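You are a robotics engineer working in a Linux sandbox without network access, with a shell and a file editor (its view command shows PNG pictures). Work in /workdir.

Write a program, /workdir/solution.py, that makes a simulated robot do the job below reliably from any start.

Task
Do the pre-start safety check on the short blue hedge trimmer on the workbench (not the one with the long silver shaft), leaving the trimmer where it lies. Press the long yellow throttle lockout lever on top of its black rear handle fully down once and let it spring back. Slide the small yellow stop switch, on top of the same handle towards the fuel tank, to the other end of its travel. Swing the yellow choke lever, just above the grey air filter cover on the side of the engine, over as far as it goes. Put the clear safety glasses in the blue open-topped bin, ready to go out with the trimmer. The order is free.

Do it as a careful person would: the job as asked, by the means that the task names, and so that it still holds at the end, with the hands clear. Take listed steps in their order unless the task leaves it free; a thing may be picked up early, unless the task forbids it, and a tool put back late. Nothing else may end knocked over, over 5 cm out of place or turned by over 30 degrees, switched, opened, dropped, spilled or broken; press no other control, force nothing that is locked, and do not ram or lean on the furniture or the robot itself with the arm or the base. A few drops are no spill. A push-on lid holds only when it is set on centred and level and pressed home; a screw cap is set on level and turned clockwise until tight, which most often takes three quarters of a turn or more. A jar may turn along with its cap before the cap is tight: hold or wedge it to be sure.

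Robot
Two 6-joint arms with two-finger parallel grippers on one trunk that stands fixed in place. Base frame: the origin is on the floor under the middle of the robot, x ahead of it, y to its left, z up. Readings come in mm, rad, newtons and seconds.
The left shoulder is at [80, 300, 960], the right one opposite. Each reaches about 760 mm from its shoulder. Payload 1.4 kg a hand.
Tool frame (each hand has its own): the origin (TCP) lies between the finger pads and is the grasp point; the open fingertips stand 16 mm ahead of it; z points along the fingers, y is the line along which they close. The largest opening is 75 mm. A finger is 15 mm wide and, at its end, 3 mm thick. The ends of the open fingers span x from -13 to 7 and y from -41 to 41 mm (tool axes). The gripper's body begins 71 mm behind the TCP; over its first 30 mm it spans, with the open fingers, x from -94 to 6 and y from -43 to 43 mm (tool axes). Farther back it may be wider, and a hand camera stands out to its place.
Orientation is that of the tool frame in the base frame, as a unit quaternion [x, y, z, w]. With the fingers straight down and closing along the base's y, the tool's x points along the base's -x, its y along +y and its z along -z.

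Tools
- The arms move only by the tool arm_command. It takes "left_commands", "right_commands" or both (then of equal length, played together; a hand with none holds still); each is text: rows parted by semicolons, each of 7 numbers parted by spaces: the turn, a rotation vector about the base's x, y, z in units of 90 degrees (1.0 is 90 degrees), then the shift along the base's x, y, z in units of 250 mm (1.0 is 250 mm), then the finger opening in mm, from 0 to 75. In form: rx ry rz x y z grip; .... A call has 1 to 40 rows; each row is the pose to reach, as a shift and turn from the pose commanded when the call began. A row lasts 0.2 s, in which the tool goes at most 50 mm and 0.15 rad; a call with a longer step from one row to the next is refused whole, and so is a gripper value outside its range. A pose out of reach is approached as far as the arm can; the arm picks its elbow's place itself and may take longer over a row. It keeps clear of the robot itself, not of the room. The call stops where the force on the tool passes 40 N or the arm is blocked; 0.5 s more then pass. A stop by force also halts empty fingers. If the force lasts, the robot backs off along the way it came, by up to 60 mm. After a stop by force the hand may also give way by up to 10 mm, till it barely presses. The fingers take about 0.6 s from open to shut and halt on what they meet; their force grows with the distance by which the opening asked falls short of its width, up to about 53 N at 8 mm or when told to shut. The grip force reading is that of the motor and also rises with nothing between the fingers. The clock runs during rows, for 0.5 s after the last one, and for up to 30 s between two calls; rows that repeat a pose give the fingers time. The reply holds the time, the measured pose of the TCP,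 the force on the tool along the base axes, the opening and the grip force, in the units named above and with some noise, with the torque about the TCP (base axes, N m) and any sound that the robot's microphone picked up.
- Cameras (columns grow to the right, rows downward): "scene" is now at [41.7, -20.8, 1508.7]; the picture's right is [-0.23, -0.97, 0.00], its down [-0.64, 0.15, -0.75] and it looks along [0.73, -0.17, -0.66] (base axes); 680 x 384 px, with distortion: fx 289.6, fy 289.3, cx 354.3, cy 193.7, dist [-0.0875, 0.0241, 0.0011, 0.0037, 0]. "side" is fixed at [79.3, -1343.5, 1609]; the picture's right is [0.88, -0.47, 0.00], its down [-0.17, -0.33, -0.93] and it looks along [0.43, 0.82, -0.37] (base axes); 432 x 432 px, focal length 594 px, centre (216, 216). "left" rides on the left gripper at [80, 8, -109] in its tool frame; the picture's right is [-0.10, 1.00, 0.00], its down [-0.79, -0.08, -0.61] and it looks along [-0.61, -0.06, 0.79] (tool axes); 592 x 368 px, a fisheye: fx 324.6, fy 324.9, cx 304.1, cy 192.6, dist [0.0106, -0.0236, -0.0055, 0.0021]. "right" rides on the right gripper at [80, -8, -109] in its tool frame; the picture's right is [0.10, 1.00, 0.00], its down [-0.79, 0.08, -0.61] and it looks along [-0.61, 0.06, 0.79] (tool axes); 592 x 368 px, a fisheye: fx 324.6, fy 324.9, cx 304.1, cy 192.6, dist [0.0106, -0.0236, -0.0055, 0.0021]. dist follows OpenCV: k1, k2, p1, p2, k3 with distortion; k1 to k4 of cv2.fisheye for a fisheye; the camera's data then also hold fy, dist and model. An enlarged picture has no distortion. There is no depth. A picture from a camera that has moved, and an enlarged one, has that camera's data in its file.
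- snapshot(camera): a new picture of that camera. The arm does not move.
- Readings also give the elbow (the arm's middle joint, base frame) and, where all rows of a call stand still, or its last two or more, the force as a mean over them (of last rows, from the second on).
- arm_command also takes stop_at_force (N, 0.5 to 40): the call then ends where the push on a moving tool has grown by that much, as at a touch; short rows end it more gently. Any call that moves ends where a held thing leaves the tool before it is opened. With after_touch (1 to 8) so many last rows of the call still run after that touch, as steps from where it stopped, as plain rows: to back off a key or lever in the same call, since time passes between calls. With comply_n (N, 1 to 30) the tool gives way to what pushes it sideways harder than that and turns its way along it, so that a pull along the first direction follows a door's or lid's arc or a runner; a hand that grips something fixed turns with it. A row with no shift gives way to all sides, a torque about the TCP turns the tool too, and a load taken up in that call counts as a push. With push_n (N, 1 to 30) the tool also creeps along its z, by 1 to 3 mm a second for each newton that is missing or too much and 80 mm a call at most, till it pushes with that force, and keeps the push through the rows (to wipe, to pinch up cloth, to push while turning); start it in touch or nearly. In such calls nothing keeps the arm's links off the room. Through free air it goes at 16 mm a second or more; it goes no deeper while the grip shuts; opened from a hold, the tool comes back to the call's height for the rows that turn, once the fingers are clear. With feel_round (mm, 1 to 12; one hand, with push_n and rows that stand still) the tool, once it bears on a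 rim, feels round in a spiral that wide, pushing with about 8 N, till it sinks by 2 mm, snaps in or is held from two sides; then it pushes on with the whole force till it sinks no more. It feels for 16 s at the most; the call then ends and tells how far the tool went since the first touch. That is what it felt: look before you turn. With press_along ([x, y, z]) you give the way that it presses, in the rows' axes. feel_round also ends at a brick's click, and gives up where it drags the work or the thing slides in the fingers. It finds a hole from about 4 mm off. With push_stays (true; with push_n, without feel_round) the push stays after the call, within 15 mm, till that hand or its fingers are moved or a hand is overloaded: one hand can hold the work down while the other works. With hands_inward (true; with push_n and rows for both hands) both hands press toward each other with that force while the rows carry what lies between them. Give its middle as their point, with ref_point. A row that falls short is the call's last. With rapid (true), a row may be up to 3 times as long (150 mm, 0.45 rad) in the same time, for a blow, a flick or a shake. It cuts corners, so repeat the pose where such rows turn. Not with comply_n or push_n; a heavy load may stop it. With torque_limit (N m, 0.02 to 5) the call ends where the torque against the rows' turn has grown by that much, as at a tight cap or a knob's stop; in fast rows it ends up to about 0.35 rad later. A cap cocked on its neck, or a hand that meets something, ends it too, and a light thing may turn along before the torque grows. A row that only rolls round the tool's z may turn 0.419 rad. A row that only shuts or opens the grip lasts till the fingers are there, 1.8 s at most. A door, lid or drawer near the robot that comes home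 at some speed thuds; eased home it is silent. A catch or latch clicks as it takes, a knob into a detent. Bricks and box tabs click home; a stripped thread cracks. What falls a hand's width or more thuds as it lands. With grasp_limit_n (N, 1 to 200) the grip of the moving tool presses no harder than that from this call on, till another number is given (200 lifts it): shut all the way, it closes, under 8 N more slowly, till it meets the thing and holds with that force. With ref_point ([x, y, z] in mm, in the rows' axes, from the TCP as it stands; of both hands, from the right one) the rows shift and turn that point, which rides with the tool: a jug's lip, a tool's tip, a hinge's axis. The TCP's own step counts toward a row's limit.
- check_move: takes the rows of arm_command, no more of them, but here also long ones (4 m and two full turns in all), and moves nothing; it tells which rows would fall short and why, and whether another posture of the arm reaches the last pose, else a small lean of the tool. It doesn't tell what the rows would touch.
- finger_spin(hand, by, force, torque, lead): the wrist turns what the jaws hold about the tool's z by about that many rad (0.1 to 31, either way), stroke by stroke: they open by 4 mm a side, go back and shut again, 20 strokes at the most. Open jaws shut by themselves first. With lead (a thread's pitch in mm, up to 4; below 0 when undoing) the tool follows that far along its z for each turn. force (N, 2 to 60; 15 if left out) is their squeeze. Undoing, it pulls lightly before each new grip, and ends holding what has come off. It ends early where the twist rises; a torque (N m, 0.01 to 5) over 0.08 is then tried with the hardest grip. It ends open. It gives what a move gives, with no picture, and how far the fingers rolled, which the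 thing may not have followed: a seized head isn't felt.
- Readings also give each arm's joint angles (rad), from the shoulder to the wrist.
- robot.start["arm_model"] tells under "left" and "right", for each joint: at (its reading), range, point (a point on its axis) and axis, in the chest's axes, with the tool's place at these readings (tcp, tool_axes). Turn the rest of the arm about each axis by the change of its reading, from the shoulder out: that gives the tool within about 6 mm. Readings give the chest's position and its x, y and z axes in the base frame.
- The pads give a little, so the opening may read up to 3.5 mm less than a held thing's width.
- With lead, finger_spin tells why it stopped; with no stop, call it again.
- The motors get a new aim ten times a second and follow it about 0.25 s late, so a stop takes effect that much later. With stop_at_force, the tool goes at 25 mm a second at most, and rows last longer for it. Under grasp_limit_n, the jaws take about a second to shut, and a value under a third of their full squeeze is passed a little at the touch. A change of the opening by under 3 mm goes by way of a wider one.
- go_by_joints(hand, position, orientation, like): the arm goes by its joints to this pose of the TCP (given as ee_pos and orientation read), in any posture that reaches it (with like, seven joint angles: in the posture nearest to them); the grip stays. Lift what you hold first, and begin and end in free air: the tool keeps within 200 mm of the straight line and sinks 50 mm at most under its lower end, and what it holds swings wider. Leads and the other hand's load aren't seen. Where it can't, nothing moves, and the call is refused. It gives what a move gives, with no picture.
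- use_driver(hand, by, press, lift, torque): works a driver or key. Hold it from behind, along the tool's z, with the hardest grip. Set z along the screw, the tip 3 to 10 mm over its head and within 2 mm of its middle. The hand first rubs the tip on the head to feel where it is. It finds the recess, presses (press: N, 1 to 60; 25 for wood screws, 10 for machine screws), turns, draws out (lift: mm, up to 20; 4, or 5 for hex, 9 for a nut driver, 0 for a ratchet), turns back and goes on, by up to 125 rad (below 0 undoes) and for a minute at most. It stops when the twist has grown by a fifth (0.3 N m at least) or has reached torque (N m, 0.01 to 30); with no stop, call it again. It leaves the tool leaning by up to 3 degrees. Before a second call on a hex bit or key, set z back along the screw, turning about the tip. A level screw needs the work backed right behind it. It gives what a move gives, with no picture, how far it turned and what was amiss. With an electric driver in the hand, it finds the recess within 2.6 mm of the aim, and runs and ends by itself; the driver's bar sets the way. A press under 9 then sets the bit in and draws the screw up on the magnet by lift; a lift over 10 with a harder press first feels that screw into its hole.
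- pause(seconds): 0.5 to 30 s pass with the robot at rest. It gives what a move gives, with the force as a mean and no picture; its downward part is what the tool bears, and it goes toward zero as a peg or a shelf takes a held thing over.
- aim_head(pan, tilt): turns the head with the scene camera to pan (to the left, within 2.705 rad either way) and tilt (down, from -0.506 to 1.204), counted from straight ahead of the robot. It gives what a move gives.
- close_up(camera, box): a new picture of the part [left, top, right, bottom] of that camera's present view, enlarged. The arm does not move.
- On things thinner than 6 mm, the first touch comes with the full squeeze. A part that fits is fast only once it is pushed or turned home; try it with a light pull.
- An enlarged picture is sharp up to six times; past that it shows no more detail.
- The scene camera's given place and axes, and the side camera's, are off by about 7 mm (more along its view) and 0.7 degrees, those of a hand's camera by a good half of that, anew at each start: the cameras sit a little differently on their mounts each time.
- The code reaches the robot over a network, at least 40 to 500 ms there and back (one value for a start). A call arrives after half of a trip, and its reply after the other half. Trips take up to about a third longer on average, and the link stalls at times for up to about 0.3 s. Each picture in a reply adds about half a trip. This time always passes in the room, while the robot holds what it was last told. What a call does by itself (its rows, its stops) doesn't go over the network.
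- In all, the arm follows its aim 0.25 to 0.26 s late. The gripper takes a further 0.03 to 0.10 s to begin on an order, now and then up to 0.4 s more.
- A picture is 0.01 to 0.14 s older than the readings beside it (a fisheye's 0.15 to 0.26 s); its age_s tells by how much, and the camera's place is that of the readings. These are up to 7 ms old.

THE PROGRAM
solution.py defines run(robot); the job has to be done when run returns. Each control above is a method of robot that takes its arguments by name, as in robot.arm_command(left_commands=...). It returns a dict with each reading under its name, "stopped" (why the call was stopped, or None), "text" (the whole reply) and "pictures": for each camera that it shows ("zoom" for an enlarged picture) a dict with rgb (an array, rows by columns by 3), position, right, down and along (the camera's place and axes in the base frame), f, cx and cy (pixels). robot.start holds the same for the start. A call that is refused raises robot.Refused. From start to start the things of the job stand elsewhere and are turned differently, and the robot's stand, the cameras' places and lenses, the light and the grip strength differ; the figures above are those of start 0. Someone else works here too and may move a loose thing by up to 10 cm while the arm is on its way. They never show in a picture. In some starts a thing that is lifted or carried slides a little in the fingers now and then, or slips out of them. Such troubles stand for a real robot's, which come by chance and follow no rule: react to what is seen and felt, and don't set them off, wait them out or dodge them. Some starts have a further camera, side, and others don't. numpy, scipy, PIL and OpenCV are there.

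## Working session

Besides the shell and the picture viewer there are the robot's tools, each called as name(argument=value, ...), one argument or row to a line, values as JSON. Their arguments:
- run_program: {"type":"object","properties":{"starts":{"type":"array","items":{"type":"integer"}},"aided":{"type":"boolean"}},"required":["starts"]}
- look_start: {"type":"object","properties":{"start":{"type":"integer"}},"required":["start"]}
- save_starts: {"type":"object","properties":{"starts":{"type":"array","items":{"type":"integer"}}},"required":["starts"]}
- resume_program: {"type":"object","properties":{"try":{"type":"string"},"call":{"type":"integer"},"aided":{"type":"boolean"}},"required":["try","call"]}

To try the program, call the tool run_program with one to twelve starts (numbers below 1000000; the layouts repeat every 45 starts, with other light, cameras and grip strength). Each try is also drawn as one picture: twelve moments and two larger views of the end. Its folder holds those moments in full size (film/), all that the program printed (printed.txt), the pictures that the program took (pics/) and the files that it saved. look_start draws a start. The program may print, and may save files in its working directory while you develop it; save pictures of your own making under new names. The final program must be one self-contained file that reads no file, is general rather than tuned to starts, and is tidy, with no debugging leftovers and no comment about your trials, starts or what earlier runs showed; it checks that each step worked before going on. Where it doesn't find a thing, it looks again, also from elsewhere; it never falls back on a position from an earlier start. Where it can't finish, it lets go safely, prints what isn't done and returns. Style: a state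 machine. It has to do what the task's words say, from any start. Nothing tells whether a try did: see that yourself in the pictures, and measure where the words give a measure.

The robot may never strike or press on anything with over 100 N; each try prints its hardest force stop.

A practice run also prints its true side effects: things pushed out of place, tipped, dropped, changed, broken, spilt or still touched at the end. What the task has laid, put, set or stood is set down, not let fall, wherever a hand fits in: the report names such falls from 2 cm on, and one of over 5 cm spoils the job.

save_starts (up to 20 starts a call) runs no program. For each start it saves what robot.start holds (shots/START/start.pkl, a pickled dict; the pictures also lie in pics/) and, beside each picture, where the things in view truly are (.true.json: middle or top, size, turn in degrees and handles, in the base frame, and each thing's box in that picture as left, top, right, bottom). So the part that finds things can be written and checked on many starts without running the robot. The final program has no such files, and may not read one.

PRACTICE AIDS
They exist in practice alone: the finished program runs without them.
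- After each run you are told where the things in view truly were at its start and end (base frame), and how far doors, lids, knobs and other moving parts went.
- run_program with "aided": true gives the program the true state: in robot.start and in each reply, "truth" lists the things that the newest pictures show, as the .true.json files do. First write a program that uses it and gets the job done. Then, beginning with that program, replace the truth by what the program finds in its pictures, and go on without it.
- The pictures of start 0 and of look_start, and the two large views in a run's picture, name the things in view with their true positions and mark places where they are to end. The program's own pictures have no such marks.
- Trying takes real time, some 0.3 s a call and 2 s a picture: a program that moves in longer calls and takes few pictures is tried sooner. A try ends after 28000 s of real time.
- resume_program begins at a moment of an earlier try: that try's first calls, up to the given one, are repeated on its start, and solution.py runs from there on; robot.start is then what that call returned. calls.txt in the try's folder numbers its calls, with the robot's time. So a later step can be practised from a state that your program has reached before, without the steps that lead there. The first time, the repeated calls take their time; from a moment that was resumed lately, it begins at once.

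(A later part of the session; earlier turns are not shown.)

run_program(
  starts=[327,333,336,337,340,341,342,344,345,346],
)

```text
start 327: the program ran to its end; ended at 183 s after 127 calls; force stops 0; side effects: none; picture: runs/059_start327/film.png
truly, at the start (base frame, mm): short hedge trimmer throttle lockout lever middle [640.0, 139.0, 1046.0], turned to -0.0 degrees (shut 0.0, open 9.0); short hedge trimmer stop switch middle [640.0, 80.0, 1065.0], slid to -0.0 (shut 0.0, open 11.0); short hedge trimmer choke lever middle [578.0, -132.0, 1065.0], turned to 0.0 degrees (shut 0.0, open 45.0); safety glasses middle [502.0, -357.0, 941.0], turned 174.0 degrees; parts bin middle [548.0, -526.0, 982.0], turned 180.0 degrees; safety glasses right temple middle [495.0, -380.0, 947.0], turned to -0.0 degrees (shut 0.0, open 88.0); safety glasses left temple middle [503.0, -388.0, 947.0], turned to -0.0 degrees (shut 0.0, open 88.0); short hedge trimmer filter cover knob middle [536.0, -126.0, 1023.0], turned to 0.0 degrees (shut 0.0, open 90.0); short hedge trimmer air filter cover middle [551.0, -126.0, 1024.0], turned to 0.0 degrees (shut 0.0, open 100.0); short hedge trimmer spark plug boot middle [605.0, -201.0, 1036.0], turned to -0.0 degrees (shut 0.0, open 38.0); short hedge trimmer primer bulb middle [582.0, -73.0, 995.0], slid to -0.0 (shut 0.0, open 6.0); short hedge trimmer throttle trigger middle [640.0, 101.0, 1012.0], turned to -0.0 degrees (shut 0.0, open 22.0); short hedge trimmer middle [642.0, -45.0, 1024.0], turned -90.0 degrees
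truly, at the end (base frame, mm): short hedge trimmer throttle lockout lever middle [640.0, 139.0, 1046.0], turned to -0.0 degrees (shut 0.0, open 9.0); short hedge trimmer stop switch middle [640.0, 69.0, 1067.0], slid to 11.0 (shut 0.0, open 11.0); short hedge trimmer choke lever middle [570.0, -125.0, 1065.0], turned to 45.0 degrees (shut 0.0, open 45.0); safety glasses middle [559.0, -492.0, 945.0], turned 105.0 degrees; parts bin middle [556.0, -523.0, 982.0], turned 176.0 degrees; safety glasses left temple middle [531.0, -504.0, 951.0], turned to -0.0 degrees (shut 0.0, open 88.0); safety glasses right temple middle [535.0, -494.0, 951.0], turned to 0.1 degrees (shut 0.0, open 88.0)
truly, parts that move: short hedge trimmer throttle lockout lever turns from 0 (shut) to 9 (open) degrees: -0 at the start, -0 to 9 on the way, -0 at the end; short hedge trimmer stop switch slides from 0 (shut) to 11 (open) mm: -0 at the start, -0 to 11 on the way, 11 at the end; short hedge trimmer choke lever turns from 0 (shut) to 45 (open) degrees: 0 at the start, 0 to 45 on the way, 45 at the end; safety glasses right temple turns from 0 (shut) to 88 (open) degrees: -0 at the start, -0 to 0.7 on the way, 0.1 at the end; safety glasses left temple turns from 0 (shut) to 88 (open) degrees: -0 at the start, -0 to 2.9 on the way, -0 at the end; short hedge trimmer filter cover knob turns from 0 (shut) to 90 (open) degrees: 0 at the start, 0 to 0 on the way, 0 at the end; short hedge trimmer air filter cover turns from 0 (shut) to 100 (open) degrees: 0 at the start, 0 to 0 on the way, 0 at the end; short hedge trimmer spark plug boot turns from 0 (shut) to 38 (open) degrees: -0 at the start, -0 to -0 on the way, -0 at the end
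The whole job is done.

start 333: the program ran to its end; ended at 238 s after 135 calls; force stops 0; side effects: none; picture: runs/059_start333/film.png
truly, at the start (base frame, mm): short hedge trimmer throttle lockout lever middle [627.0, 520.0, 1046.0], turned to -0.0 degrees (shut 0.0, open 9.0); short hedge trimmer stop switch middle [627.0, 461.0, 1065.0], slid to -0.0 (shut 0.0, open 11.0); short hedge trimmer choke lever middle [565.0, 249.0, 1065.0], turned to 0.0 degrees (shut 0.0, open 45.0); safety glasses middle [498.0, 70.0, 941.0], turned -90.0 degrees; parts bin middle [638.0, -194.0, 982.0], turned -146.0 degrees; short hedge trimmer filter cover knob middle [523.0, 255.0, 1023.0], turned to 0.0 degrees (shut 0.0, open 90.0); short hedge trimmer air filter cover middle [538.0, 255.0, 1024.0], turned to 0.0 degrees (shut 0.0, open 100.0); safety glasses left temple middle [529.0, 75.0, 947.0], turned to -0.0 degrees (shut 0.0, open 88.0); safety glasses right temple middle [522.0, 66.0, 947.0], turned to -0.0 degrees (shut 0.0, open 88.0); short hedge trimmer spark plug boot middle [592.0, 180.0, 1036.0], turned to -0.0 degrees (shut 0.0, open 38.0); short hedge trimmer middle [629.0, 336.0, 1024.0], turned -90.0 degrees; short hedge trimmer starter handle middle [582.0, 345.0, 1123.0], slid to -0.0 (shut 0.0, open 450.0); short hedge trimmer fuel cap middle [627.0, 380.0, 1062.0], turned -90.0 degrees; short hedge trimmer throttle trigger middle [627.0, 482.0, 1012.0], turned to -0.0 degrees (shut 0.0, open 22.0)
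truly, at the end (base frame, mm): short hedge trimmer throttle lockout lever middle [627.0, 520.0, 1046.0], turned to -0.0 degrees (shut 0.0, open 9.0); short hedge trimmer stop switch middle [627.0, 450.0, 1067.0], slid to 11.0 (shut 0.0, open 11.0); short hedge trimmer choke lever middle [557.0, 256.0, 1065.0], turned to 45.0 degrees (shut 0.0, open 45.0); safety glasses middle [646.0, -149.0, 945.0], turned 159.0 degrees; parts bin middle [649.0, -189.0, 982.0], turned -147.0 degrees
truly, parts that move: short hedge trimmer throttle lockout lever turns from 0 (shut) to 9 (open) degrees: -0 at the start, -0 to 8.9 on the way, -0 at the end; short hedge trimmer stop switch slides from 0 (shut) to 11 (open) mm: -0 at the start, -0 to 11 on the way, 11 at the end; short hedge trimmer choke lever turns from 0 (shut) to 45 (open) degrees: 0 at the start, 0 to 45 on the way, 45 at the end; short hedge trimmer filter cover knob turns from 0 (shut) to 90 (open) degrees: 0 at the start, 0 to 0 on the way, 0 at the end; short hedge trimmer air filter cover turns from 0 (shut) to 100 (open) degrees: 0 at the start, 0 to 0.1 on the way, 0.1 at the end; safety glasses left temple turns from 0 (shut) to 88 (open) degrees: -0 at the start, -0 to 0.4 on the way, 0 at the end; safety glasses right temple turns from 0 (shut) to 88 (open) degrees: -0 at the start, -0 to 0.3 on the way, -0 at the end; short hedge trimmer spark plug boot turns from 0 (shut) to 38 (open) degrees: -0 at the start, -0 to -0 on the way, -0 at the end
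The whole job is done.

start 336: the program ran to its end; ended at 198 s after 108 calls; force stops 0; side effects: none; picture: runs/059_start336/film.png
truly, at the start (base frame, mm): short hedge trimmer throttle lockout lever middle [590.0, 177.0, 1046.0], turned to -0.0 degrees (shut 0.0, open 9.0); short hedge trimmer stop switch middle [590.0, 118.0, 1065.0], slid to -0.0 (shut 0.0, open 11.0); short hedge trimmer choke lever middle [528.0, -94.0, 1065.0], turned to 0.0 degrees (shut 0.0, open 45.0); safety glasses middle [428.0, -244.0, 941.0], turned -92.0 degrees; parts bin middle [480.0, -533.0, 982.0], turned -166.0 degrees; safety glasses right temple middle [452.0, -249.0, 947.0], turned to -0.0 degrees (shut 0.0, open 88.0); safety glasses left temple middle [459.0, -241.0, 947.0], turned to -0.0 degrees (shut 0.0, open 88.0); short hedge trimmer filter cover knob middle [486.0, -88.0, 1023.0], turned to 0.0 degrees (shut 0.0, open 90.0); short hedge trimmer air filter cover middle [501.0, -88.0, 1024.0], turned to 0.0 degrees (shut 0.0, open 100.0); short hedge trimmer spark plug boot middle [555.0, -163.0, 1036.0], turned to -0.0 degrees (shut 0.0, open 38.0); short hedge trimmer throttle trigger middle [590.0, 139.0, 1012.0], turned to -0.0 degrees (shut 0.0, open 22.0); short hedge trimmer primer bulb middle [532.0, -35.0, 995.0], slid to -0.0 (shut 0.0, open 6.0); short hedge trimmer middle [592.0, -7.0, 1024.0], turned -90.0 degrees; short hedge trimmer fuel cap middle [590.0, 37.0, 1062.0], turned -90.0 degrees; short hedge trimmer starter handle middle [545.0, 2.0, 1123.0], slid to -0.0 (shut 0.0, open 450.0)
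truly, at the end (base frame, mm): short hedge trimmer throttle lockout lever middle [590.0, 177.0, 1046.0], turned to -0.0 degrees (shut 0.0, open 9.0); short hedge trimmer stop switch middle [590.0, 107.0, 1067.0], slid to 11.0 (shut 0.0, open 11.0); short hedge trimmer choke lever middle [520.0, -87.0, 1065.0], turned to 45.0 degrees (shut 0.0, open 45.0); safety glasses middle [474.0, -515.0, 945.0], turned 110.0 degrees; parts bin middle [480.0, -533.0, 982.0], turned -166.0 degrees; safety glasses left temple middle [447.0, -529.0, 951.0], turned to -0.0 degrees (shut 0.0, open 88.0); safety glasses right temple middle [450.0, -518.0, 951.0], turned to -0.0 degrees (shut 0.0, open 88.0)
truly, parts that move: short hedge trimmer throttle lockout lever turns from 0 (shut) to 9 (open) degrees: -0 at the start, -0 to 9 on the way, -0 at the end; short hedge trimmer stop switch slides from 0 (shut) to 11 (open) mm: -0 at the start, -0 to 11 on the way, 11 at the end; short hedge trimmer choke lever turns from 0 (shut) to 45 (open) degrees: 0 at the start, 0 to 45 on the way, 45 at the end; safety glasses right temple turns from 0 (shut) to 88 (open) degrees: -0 at the start, -0 to 0.2 on the way, -0 at the end; safety glasses left temple turns from 0 (shut) to 88 (open) degrees: -0 at the start, -0 to 0.2 on the way, -0 at the end; short hedge trimmer filter cover knob turns from 0 (shut) to 90 (open) degrees: 0 at the start, 0 to 0 on the way, 0 at the end; short hedge trimmer air filter cover turns from 0 (shut) to 100 (open) degrees: 0 at the start, 0 to 0 on the way, 0 at the end; short hedge trimmer spark plug boot turns from 0 (shut) to 38 (open) degrees: -0 at the start, -0 to -0 on the way, -0 at the end
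The whole job is done.

start 337: the program ran to its end; ended at 250 s after 124 calls; force stops 0; side effects: none; picture: runs/059_start337/film.png
truly, at the start (base frame, mm): short hedge trimmer throttle lockout lever middle [590.0, 203.0, 1046.0], turned to -0.0 degrees (shut 0.0, open 9.0); short hedge trimmer stop switch middle [590.0, 144.0, 1065.0], slid to -0.0 (shut 0.0, open 11.0); short hedge trimmer choke lever middle [528.0, -68.0, 1065.0], turned to 0.0 degrees (shut 0.0, open 45.0); safety glasses middle [461.0, -247.0, 941.0], turned -90.0 degrees; parts bin middle [471.0, -534.0, 982.0], turned -43.0 degrees; safety glasses right temple middle [485.0, -251.0, 947.0], turned to -0.0 degrees (shut 0.0, open 88.0); safety glasses left temple middle [492.0, -242.0, 947.0], turned to -0.0 degrees (shut 0.0, open 88.0); short hedge trimmer filter cover knob middle [486.0, -62.0, 1023.0], turned to 0.0 degrees (shut 0.0, open 90.0); short hedge trimmer spark plug boot middle [555.0, -137.0, 1036.0], turned to -0.0 degrees (shut 0.0, open 38.0); short hedge trimmer air filter cover middle [501.0, -62.0, 1024.0], turned to 0.0 degrees (shut 0.0, open 100.0); short hedge trimmer throttle trigger middle [590.0, 165.0, 1012.0], turned to -0.0 degrees (shut 0.0, open 22.0); short hedge trimmer primer bulb middle [532.0, -9.0, 995.0], slid to -0.0 (shut 0.0, open 6.0); short hedge trimmer middle [592.0, 19.0, 1024.0], turned -90.0 degrees; short hedge trimmer fuel cap middle [590.0, 63.0, 1062.0], turned -90.0 degrees; short hedge trimmer starter handle middle [545.0, 28.0, 1123.0], slid to -0.0 (shut 0.0, open 450.0)
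truly, at the end (base frame, mm): short hedge trimmer throttle lockout lever middle [590.0, 203.0, 1046.0], turned to -0.0 degrees (shut 0.0, open 9.0); short hedge trimmer stop switch middle [590.0, 133.0, 1067.0], slid to 11.0 (shut 0.0, open 11.0); short hedge trimmer choke lever middle [520.0, -61.0, 1065.0], turned to 45.0 degrees (shut 0.0, open 45.0); safety glasses middle [482.0, -535.0, 945.0], turned 31.0 degrees; parts bin middle [471.0, -534.0, 982.0], turned -43.0 degrees; safety glasses left temple middle [463.0, -511.0, 951.0], turned to 0.1 degrees (shut 0.0, open 88.0); safety glasses right temple middle [474.0, -512.0, 951.0], turned to 0.0 degrees (shut 0.0, open 88.0)
truly, parts that move: short hedge trimmer throttle lockout lever turns from 0 (shut) to 9 (open) degrees: -0 at the start, -0 to 9 on the way, -0 at the end; short hedge trimmer stop switch slides from 0 (shut) to 11 (open) mm: -0 at the start, -0 to 11 on the way, 11 at the end; short hedge trimmer choke lever turns from 0 (shut) to 45 (open) degrees: 0 at the start, 0 to 45 on the way, 45 at the end; safety glasses right temple turns from 0 (shut) to 88 (open) degrees: -0 at the start, -0 to 0.5 on the way, 0 at the end; safety glasses left temple turns from 0 (shut) to 88 (open) degrees: -0 at the start, -0 to 0.3 on the way, 0.1 at the end; short hedge trimmer filter cover knob turns from 0 (shut) to 90 (open) degrees: 0 at the start, 0 to 0 on the way, 0 at the end; short hedge trimmer spark plug boot turns from 0 (shut) to 38 (open) degrees: -0 at the start, -0 to -0 on the way, -0 at the end; short hedge trimmer air filter cover turns from 0 (shut) to 100 (open) degrees: 0 at the start, 0 to 0 on the way, 0 at the end
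Trouble: the trimmer could not be recognised from the hand.
The whole job is done.

start 340: the program ran to its end; ended at 187 s after 111 calls; force stops 0; side effects: none; picture: runs/059_start340/film.png
truly, at the start (base frame, mm): short hedge trimmer throttle lockout lever middle [549.0, 270.0, 1046.0], turned to -0.0 degrees (shut 0.0, open 9.0); short hedge trimmer stop switch middle [549.0, 211.0, 1065.0], slid to -0.0 (shut 0.0, open 11.0); short hedge trimmer choke lever middle [487.0, -1.0, 1065.0], turned to 0.0 degrees (shut 0.0, open 45.0); safety glasses middle [420.0, -180.0, 941.0], turned -90.0 degrees; parts bin middle [617.0, -391.0, 982.0], turned 39.0 degrees; safety glasses right temple middle [444.0, -184.0, 947.0], turned to -0.0 degrees (shut 0.0, open 88.0); safety glasses left temple middle [451.0, -175.0, 947.0], turned to -0.0 degrees (shut 0.0, open 88.0); short hedge trimmer throttle trigger middle [549.0, 232.0, 1012.0], turned to -0.0 degrees (shut 0.0, open 22.0); short hedge trimmer primer bulb middle [491.0, 58.0, 995.0], slid to -0.0 (shut 0.0, open 6.0); short hedge trimmer spark plug boot middle [514.0, -70.0, 1036.0], turned to -0.0 degrees (shut 0.0, open 38.0); short hedge trimmer fuel cap middle [549.0, 130.0, 1062.0], turned -90.0 degrees; short hedge trimmer filter cover knob middle [445.0, 5.0, 1023.0], turned to 0.0 degrees (shut 0.0, open 90.0); short hedge trimmer air filter cover middle [460.0, 5.0, 1024.0], turned to 0.0 degrees (shut 0.0, open 100.0); short hedge trimmer starter handle middle [504.0, 95.0, 1123.0], slid to -0.0 (shut 0.0, open 450.0); short hedge trimmer middle [551.0, 86.0, 1024.0], turned -90.0 degrees
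truly, at the end (base frame, mm): short hedge trimmer throttle lockout lever middle [549.0, 270.0, 1046.0], turned to -0.0 degrees (shut 0.0, open 9.0); short hedge trimmer stop switch middle [549.0, 200.0, 1067.0], slid to 11.0 (shut 0.0, open 11.0); short hedge trimmer choke lever middle [479.0, 6.0, 1065.0], turned to 45.0 degrees (shut 0.0, open 45.0); safety glasses middle [617.0, -399.0, 945.0], turned 1.0 degrees; parts bin middle [617.0, -391.0, 982.0], turned 39.0 degrees
truly, parts that move: short hedge trimmer throttle lockout lever turns from 0 (shut) to 9 (open) degrees: -0 at the start, -0 to 9 on the way, -0 at the end; short hedge trimmer stop switch slides from 0 (shut) to 11 (open) mm: -0 at the start, -0 to 11 on the way, 11 at the end; short hedge trimmer choke lever turns from 0 (shut) to 45 (open) degrees: 0 at the start, 0 to 45 on the way, 45 at the end; safety glasses right temple turns from 0 (shut) to 88 (open) degrees: -0 at the start, -0 to 0.2 on the way, -0 at the end; safety glasses left temple turns from 0 (shut) to 88 (open) degrees: -0 at the start, -0 to 0.1 on the way, 0 at the end; short hedge trimmer throttle trigger turns from 0 (shut) to 22 (open) degrees: -0 at the start, -0 to -0 on the way, -0 at the end; short hedge trimmer primer bulb slides from 0 (shut) to 6 (open) mm: -0 at the start, -0 to -0 on the way, -0 at the end; short hedge trimmer spark plug boot turns from 0 (shut) to 38 (open) degrees: -0 at the start, -0 to -0 on the way, -0 at the end
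The whole job is done.

start 341: the program ran to its end; ended at 466 s after 171 calls; force stops 0; side effects: none; picture: runs/059_start341/film.png
truly, at the start (base frame, mm): short hedge trimmer throttle lockout lever middle [590.0, 224.0, 1046.0], turned to -0.0 degrees (shut 0.0, open 9.0); short hedge trimmer stop switch middle [590.0, 165.0, 1065.0], slid to -0.0 (shut 0.0, open 11.0); short hedge trimmer choke lever middle [528.0, -47.0, 1065.0], turned to 0.0 degrees (shut 0.0, open 45.0); safety glasses middle [413.0, -95.0, 941.0], turned 59.0 degrees; parts bin middle [576.0, -458.0, 982.0], turned -84.0 degrees; safety glasses left temple middle [385.0, -83.0, 947.0], turned to -0.0 degrees (shut 0.0, open 88.0); safety glasses right temple middle [395.0, -79.0, 947.0], turned to 0.0 degrees (shut 0.0, open 88.0); short hedge trimmer throttle trigger middle [590.0, 186.0, 1012.0], turned to -0.0 degrees (shut 0.0, open 22.0); short hedge trimmer spark plug boot middle [555.0, -116.0, 1036.0], turned to -0.0 degrees (shut 0.0, open 38.0); short hedge trimmer filter cover knob middle [486.0, -41.0, 1023.0], turned to 0.0 degrees (shut 0.0, open 90.0); short hedge trimmer air filter cover middle [501.0, -41.0, 1024.0], turned to 0.0 degrees (shut 0.0, open 100.0); short hedge trimmer primer bulb middle [532.0, 12.0, 995.0], slid to -0.0 (shut 0.0, open 6.0); short hedge trimmer fuel cap middle [590.0, 84.0, 1062.0], turned -90.0 degrees; short hedge trimmer starter handle middle [545.0, 49.0, 1123.0], slid to -0.0 (shut 0.0, open 450.0); short hedge trimmer middle [592.0, 40.0, 1024.0], turned -90.0 degrees
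truly, at the end (base frame, mm): short hedge trimmer throttle lockout lever middle [590.0, 224.0, 1046.0], turned to -0.0 degrees (shut 0.0, open 9.0); short hedge trimmer stop switch middle [590.0, 154.0, 1067.0], slid to 11.0 (shut 0.0, open 11.0); short hedge trimmer choke lever middle [520.0, -40.0, 1065.0], turned to 45.0 degrees (shut 0.0, open 45.0); safety glasses middle [480.0, -52.0, 941.0], turned 76.0 degrees; parts bin middle [576.0, -458.0, 982.0], turned -84.0 degrees
truly, parts that move: short hedge trimmer throttle lockout lever turns from 0 (shut) to 9 (open) degrees: -0 at the start, -0 to 8.9 on the way, -0 at the end; short hedge trimmer stop switch slides from 0 (shut) to 11 (open) mm: -0 at the start, -0 to 11 on the way, 11 at the end; short hedge trimmer choke lever turns from 0 (shut) to 45 (open) degrees: 0 at the start, 0 to 45 on the way, 45 at the end; safety glasses left temple turns from 0 (shut) to 88 (open) degrees: -0 at the start, -0 to -0 on the way, -0 at the end; safety glasses right temple turns from 0 (shut) to 88 (open) degrees: 0 at the start, 0 to 0.4 on the way, 0.4 at the end; short hedge trimmer throttle trigger turns from 0 (shut) to 22 (open) degrees: -0 at the start, -0 to -0 on the way, -0 at the end; short hedge trimmer spark plug boot turns from 0 (shut) to 38 (open) degrees: -0 at the start, -0 to -0 on the way, -0 at the end; short hedge trimmer filter cover knob turns from 0 (shut) to 90 (open) degrees: 0 at the start, 0 to 0 on the way, 0 at the end
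Trouble: the glasses could not be recognised from the hand.
Trouble: there is no way to take the glasses to the bin.
Trouble: there is no way to take the glasses to the bin.
Trouble: there is no way to take the glasses to the bin.
Trouble: there is no way to take the glasses to the bin.
Trouble: there is no way to take the glasses to the bin.
Trouble: there is no way to take the glasses to the bin.
Trouble: there is no way to take the glasses to the bin.
Trouble: there is no way to take the glasses to the bin.
Trouble: there is no way to take the glasses to the bin.
Not done: putting the safety glasses in the bin.

start 342: the program ran to its end; ended at 188 s after 113 calls; force stops 0; side effects: none; picture: runs/059_start342/film.png
truly, at the start (base frame, mm): short hedge trimmer throttle lockout lever middle [590.0, 289.0, 1046.0], turned to -0.0 degrees (shut 0.0, open 9.0); short hedge trimmer stop switch middle [590.0, 230.0, 1065.0], slid to -0.0 (shut 0.0, open 11.0); short hedge trimmer choke lever middle [528.0, 18.0, 1065.0], turned to 0.0 degrees (shut 0.0, open 45.0); safety glasses middle [413.0, -141.0, 941.0], turned -73.0 degrees; parts bin middle [525.0, -398.0, 982.0], turned -94.0 degrees; safety glasses right temple middle [437.0, -138.0, 947.0], turned to -0.0 degrees (shut 0.0, open 88.0); safety glasses left temple middle [442.0, -128.0, 947.0], turned to -0.0 degrees (shut 0.0, open 88.0); short hedge trimmer throttle trigger middle [590.0, 251.0, 1012.0], turned to -0.0 degrees (shut 0.0, open 22.0); short hedge trimmer primer bulb middle [532.0, 77.0, 995.0], slid to -0.0 (shut 0.0, open 6.0); short hedge trimmer spark plug boot middle [555.0, -51.0, 1036.0], turned to -0.0 degrees (shut 0.0, open 38.0); short hedge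 trimmer filter cover knob middle [486.0, 24.0, 1023.0], turned to 0.0 degrees (shut 0.0, open 90.0); short hedge trimmer air filter cover middle [501.0, 24.0, 1024.0], turned to 0.0 degrees (shut 0.0, open 100.0); short hedge trimmer fuel cap middle [590.0, 149.0, 1062.0], turned -90.0 degrees; short hedge trimmer starter handle middle [545.0, 114.0, 1123.0], slid to -0.0 (shut 0.0, open 450.0); short hedge trimmer middle [592.0, 105.0, 1024.0], turned -90.0 degrees
truly, at the end (base frame, mm): short hedge trimmer throttle lockout lever middle [590.0, 289.0, 1046.0], turned to -0.0 degrees (shut 0.0, open 9.0); short hedge trimmer stop switch middle [590.0, 219.0, 1067.0], slid to 11.0 (shut 0.0, open 11.0); short hedge trimmer choke lever middle [520.0, 25.0, 1065.0], turned to 45.0 degrees (shut 0.0, open 45.0); safety glasses middle [548.0, -393.0, 945.0], turned 177.0 degrees; parts bin middle [525.0, -398.0, 982.0], turned -94.0 degrees
truly, parts that move: short hedge trimmer throttle lockout lever turns from 0 (shut) to 9 (open) degrees: -0 at the start, -0 to 9 on the way, -0 at the end; short hedge trimmer stop switch slides from 0 (shut) to 11 (open) mm: -0 at the start, -0 to 11 on the way, 11 at the end; short hedge trimmer choke lever turns from 0 (shut) to 45 (open) degrees: 0 at the start, 0 to 45 on the way, 45 at the end; safety glasses right temple turns from 0 (shut) to 88 (open) degrees: -0 at the start, -0 to 0.1 on the way, -0 at the end; safety glasses left temple turns from 0 (shut) to 88 (open) degrees: -0 at the start, -0 to -0 on the way, 0 at the end; short hedge trimmer throttle trigger turns from 0 (shut) to 22 (open) degrees: -0 at the start, -0 to -0 on the way, -0 at the end; short hedge trimmer primer bulb slides from 0 (shut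) to 6 (open) mm: -0 at the start, -0 to -0 on the way, -0 at the end; short hedge trimmer spark plug boot turns from 0 (shut) to 38 (open) degrees: -0 at the start, -0 to -0 on the way, -0 at the end
The whole job is done.

start 344: the program ran to its end; ended at 175 s after 110 calls; force stops 0; side effects: none; picture: runs/059_start344/film.png
truly, at the start (base frame, mm): short hedge trimmer throttle lockout lever middle [640.0, 357.0, 1046.0], turned to -0.0 degrees (shut 0.0, open 9.0); short hedge trimmer stop switch middle [640.0, 298.0, 1065.0], slid to -0.0 (shut 0.0, open 11.0); short hedge trimmer choke lever middle [578.0, 86.0, 1065.0], turned to 0.0 degrees (shut 0.0, open 45.0); safety glasses middle [486.0, -69.0, 941.0], turned -96.0 degrees; parts bin middle [609.0, -337.0, 982.0], turned 46.0 degrees; safety glasses right temple middle [509.0, -76.0, 947.0], turned to -0.0 degrees (shut 0.0, open 88.0); safety glasses left temple middle [517.0, -68.0, 947.0], turned to -0.0 degrees (shut 0.0, open 88.0); short hedge trimmer primer bulb middle [582.0, 145.0, 995.0], slid to -0.0 (shut 0.0, open 6.0); short hedge trimmer filter cover knob middle [536.0, 92.0, 1023.0], turned to 0.0 degrees (shut 0.0, open 90.0); short hedge trimmer air filter cover middle [551.0, 92.0, 1024.0], turned to 0.0 degrees (shut 0.0, open 100.0); short hedge trimmer throttle trigger middle [640.0, 319.0, 1012.0], turned to -0.0 degrees (shut 0.0, open 22.0); short hedge trimmer fuel cap middle [640.0, 217.0, 1062.0], turned -90.0 degrees; short hedge trimmer starter handle middle [595.0, 182.0, 1123.0], slid to -0.0 (shut 0.0, open 450.0); short hedge trimmer middle [642.0, 173.0, 1024.0], turned -90.0 degrees; short hedge trimmer spark plug boot middle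 [605.0, 17.0, 1036.0], turned to -0.0 degrees (shut 0.0, open 38.0)
truly, at the end (base frame, mm): short hedge trimmer throttle lockout lever middle [640.0, 357.0, 1046.0], turned to -0.0 degrees (shut 0.0, open 9.0); short hedge trimmer stop switch middle [640.0, 287.0, 1067.0], slid to 11.0 (shut 0.0, open 11.0); short hedge trimmer choke lever middle [570.0, 93.0, 1065.0], turned to 45.0 degrees (shut 0.0, open 45.0); safety glasses middle [599.0, -323.0, 945.0], turned -6.0 degrees; parts bin middle [609.0, -337.0, 982.0], turned 46.0 degrees
truly, parts that move: short hedge trimmer throttle lockout lever turns from 0 (shut) to 9 (open) degrees: -0 at the start, -0 to 9 on the way, -0 at the end; short hedge trimmer stop switch slides from 0 (shut) to 11 (open) mm: -0 at the start, -0 to 11 on the way, 11 at the end; short hedge trimmer choke lever turns from 0 (shut) to 45 (open) degrees: 0 at the start, 0 to 45 on the way, 45 at the end; safety glasses right temple turns from 0 (shut) to 88 (open) degrees: -0 at the start, -0 to 0.4 on the way, -0 at the end; safety glasses left temple turns from 0 (shut) to 88 (open) degrees: -0 at the start, -0 to 0.1 on the way, -0 at the end; short hedge trimmer primer bulb slides from 0 (shut) to 6 (open) mm: -0 at the start, -0 to -0 on the way, -0 at the end; short hedge trimmer filter cover knob turns from 0 (shut) to 90 (open) degrees: 0 at the start, 0 to 0 on the way, 0 at the end; short hedge trimmer air filter cover turns from 0 (shut) to 100 (open) degrees: 0 at the start, 0 to 0 on the way, -0 at the end
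The whole job is done.

start 345: the program ran to its end; ended at 258 s after 140 calls; force stops 0; side effects: none; picture: runs/059_start345/film.png
truly, at the start (base frame, mm): short hedge trimmer throttle lockout lever middle [690.0, 381.0, 1046.0], turned to -0.0 degrees (shut 0.0, open 9.0); short hedge trimmer stop switch middle [690.0, 322.0, 1065.0], slid to -0.0 (shut 0.0, open 11.0); short hedge trimmer choke lever middle [628.0, 110.0, 1065.0], turned to 0.0 degrees (shut 0.0, open 45.0); safety glasses middle [513.0, -75.0, 941.0], turned 61.0 degrees; parts bin middle [703.0, -361.0, 982.0], turned -156.0 degrees; safety glasses left temple middle [484.0, -64.0, 947.0], turned to -0.0 degrees (shut 0.0, open 88.0); safety glasses right temple middle [494.0, -59.0, 947.0], turned to 0.0 degrees (shut 0.0, open 88.0); short hedge trimmer primer bulb middle [632.0, 169.0, 995.0], slid to -0.0 (shut 0.0, open 6.0); short hedge trimmer filter cover knob middle [586.0, 116.0, 1023.0], turned to 0.0 degrees (shut 0.0, open 90.0); short hedge trimmer air filter cover middle [601.0, 116.0, 1024.0], turned to 0.0 degrees (shut 0.0, open 100.0); short hedge trimmer throttle trigger middle [690.0, 343.0, 1012.0], turned to -0.0 degrees (shut 0.0, open 22.0); short hedge trimmer fuel cap middle [690.0, 241.0, 1062.0], turned -90.0 degrees; short hedge trimmer starter handle middle [645.0, 206.0, 1123.0], slid to -0.0 (shut 0.0, open 450.0); short hedge trimmer middle [692.0, 197.0, 1024.0], turned -90.0 degrees; short hedge trimmer spark plug boot middle [655.0, 41.0, 1036.0], turned to -0.0 degrees (shut 0.0, open 38.0)
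truly, at the end (base frame, mm): short hedge trimmer throttle lockout lever middle [690.0, 381.0, 1046.0], turned to -0.0 degrees (shut 0.0, open 9.0); short hedge trimmer stop switch middle [690.0, 311.0, 1067.0], slid to 11.0 (shut 0.0, open 11.0); short hedge trimmer choke lever middle [620.0, 117.0, 1065.0], turned to 45.0 degrees (shut 0.0, open 45.0); safety glasses middle [722.0, -350.0, 945.0], turned 150.0 degrees; parts bin middle [703.0, -361.0, 982.0], turned -156.0 degrees
truly, parts that move: short hedge trimmer throttle lockout lever turns from 0 (shut) to 9 (open) degrees: -0 at the start, -0 to 9 on the way, -0 at the end; short hedge trimmer stop switch slides from 0 (shut) to 11 (open) mm: -0 at the start, -0 to 11 on the way, 11 at the end; short hedge trimmer choke lever turns from 0 (shut) to 45 (open) degrees: 0 at the start, 0 to 45 on the way, 45 at the end; safety glasses left temple turns from 0 (shut) to 88 (open) degrees: -0 at the start, -0 to 0.2 on the way, -0 at the end; safety glasses right temple turns from 0 (shut) to 88 (open) degrees: 0 at the start, 0 to 0.2 on the way, -0 at the end; short hedge trimmer primer bulb slides from 0 (shut) to 6 (open) mm: -0 at the start, -0 to -0 on the way, -0 at the end; short hedge trimmer filter cover knob turns from 0 (shut) to 90 (open) degrees: 0 at the start, 0 to 0 on the way, 0 at the end; short hedge trimmer air filter cover turns from 0 (shut) to 100 (open) degrees: 0 at the start, 0 to 0 on the way, 0 at the end
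The whole job is done.

start 346: the program ran to its end; ended at 240 s after 134 calls; force stops 0; side effects: none; picture: runs/059_start346/film.png
truly, at the start (base frame, mm): short hedge trimmer throttle lockout lever middle [740.0, 143.0, 1046.0], turned to -0.0 degrees (shut 0.0, open 9.0); short hedge trimmer stop switch middle [740.0, 84.0, 1065.0], slid to -0.0 (shut 0.0, open 11.0); short hedge trimmer choke lever middle [678.0, -128.0, 1065.0], turned to 0.0 degrees (shut 0.0, open 45.0); safety glasses middle [557.0, -389.0, 941.0], turned -103.0 degrees; parts bin middle [734.0, -474.0, 982.0], turned -173.0 degrees; safety glasses right temple middle [579.0, -399.0, 947.0], turned to -0.0 degrees (shut 0.0, open 88.0); safety glasses left temple middle [588.0, -392.0, 947.0], turned to -0.0 degrees (shut 0.0, open 88.0); short hedge trimmer filter cover knob middle [636.0, -122.0, 1023.0], turned to 0.0 degrees (shut 0.0, open 90.0); short hedge trimmer air filter cover middle [651.0, -122.0, 1024.0], turned to 0.0 degrees (shut 0.0, open 100.0); short hedge trimmer spark plug boot middle [705.0, -197.0, 1036.0], turned to -0.0 degrees (shut 0.0, open 38.0); short hedge trimmer primer bulb middle [682.0, -69.0, 995.0], slid to -0.0 (shut 0.0, open 6.0); short hedge trimmer throttle trigger middle [740.0, 105.0, 1012.0], turned to -0.0 degrees (shut 0.0, open 22.0); short hedge trimmer middle [742.0, -41.0, 1024.0], turned -90.0 degrees
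truly, at the end (base frame, mm): short hedge trimmer throttle lockout lever middle [740.0, 143.0, 1046.0], turned to -0.0 degrees (shut 0.0, open 9.0); short hedge trimmer stop switch middle [740.0, 73.0, 1067.0], slid to 11.0 (shut 0.0, open 11.0); short hedge trimmer choke lever middle [670.0, -121.0, 1065.0], turned to 45.0 degrees (shut 0.0, open 45.0); safety glasses middle [736.0, -502.0, 944.0], turned -62.0 degrees; parts bin middle [734.0, -474.0, 982.0], turned -173.0 degrees
truly, parts that move: short hedge trimmer throttle lockout lever turns from 0 (shut) to 9 (open) degrees: -0 at the start, -0 to 9 on the way, -0 at the end; short hedge trimmer stop switch slides from 0 (shut) to 11 (open) mm: -0 at the start, -0 to 11 on the way, 11 at the end; short hedge trimmer choke lever turns from 0 (shut) to 45 (open) degrees: 0 at the start, 0 to 45 on the way, 45 at the end; safety glasses right temple turns from 0 (shut) to 88 (open) degrees: -0 at the start, -0 to 1.1 on the way, 0.8 at the end; safety glasses left temple turns from 0 (shut) to 88 (open) degrees: -0 at the start, -0 to 0.8 on the way, 0.4 at the end; short hedge trimmer filter cover knob turns from 0 (shut) to 90 (open) degrees: 0 at the start, 0 to 0 on the way, 0 at the end; short hedge trimmer air filter cover turns from 0 (shut) to 100 (open) degrees: 0 at the start, 0 to 0 on the way, 0 at the end; short hedge trimmer spark plug boot turns from 0 (shut) to 38 (open) degrees: -0 at the start, -0 to -0 on the way, -0 at the end
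Trouble: the glasses could not be recognised from the hand.
The whole job is done.
```

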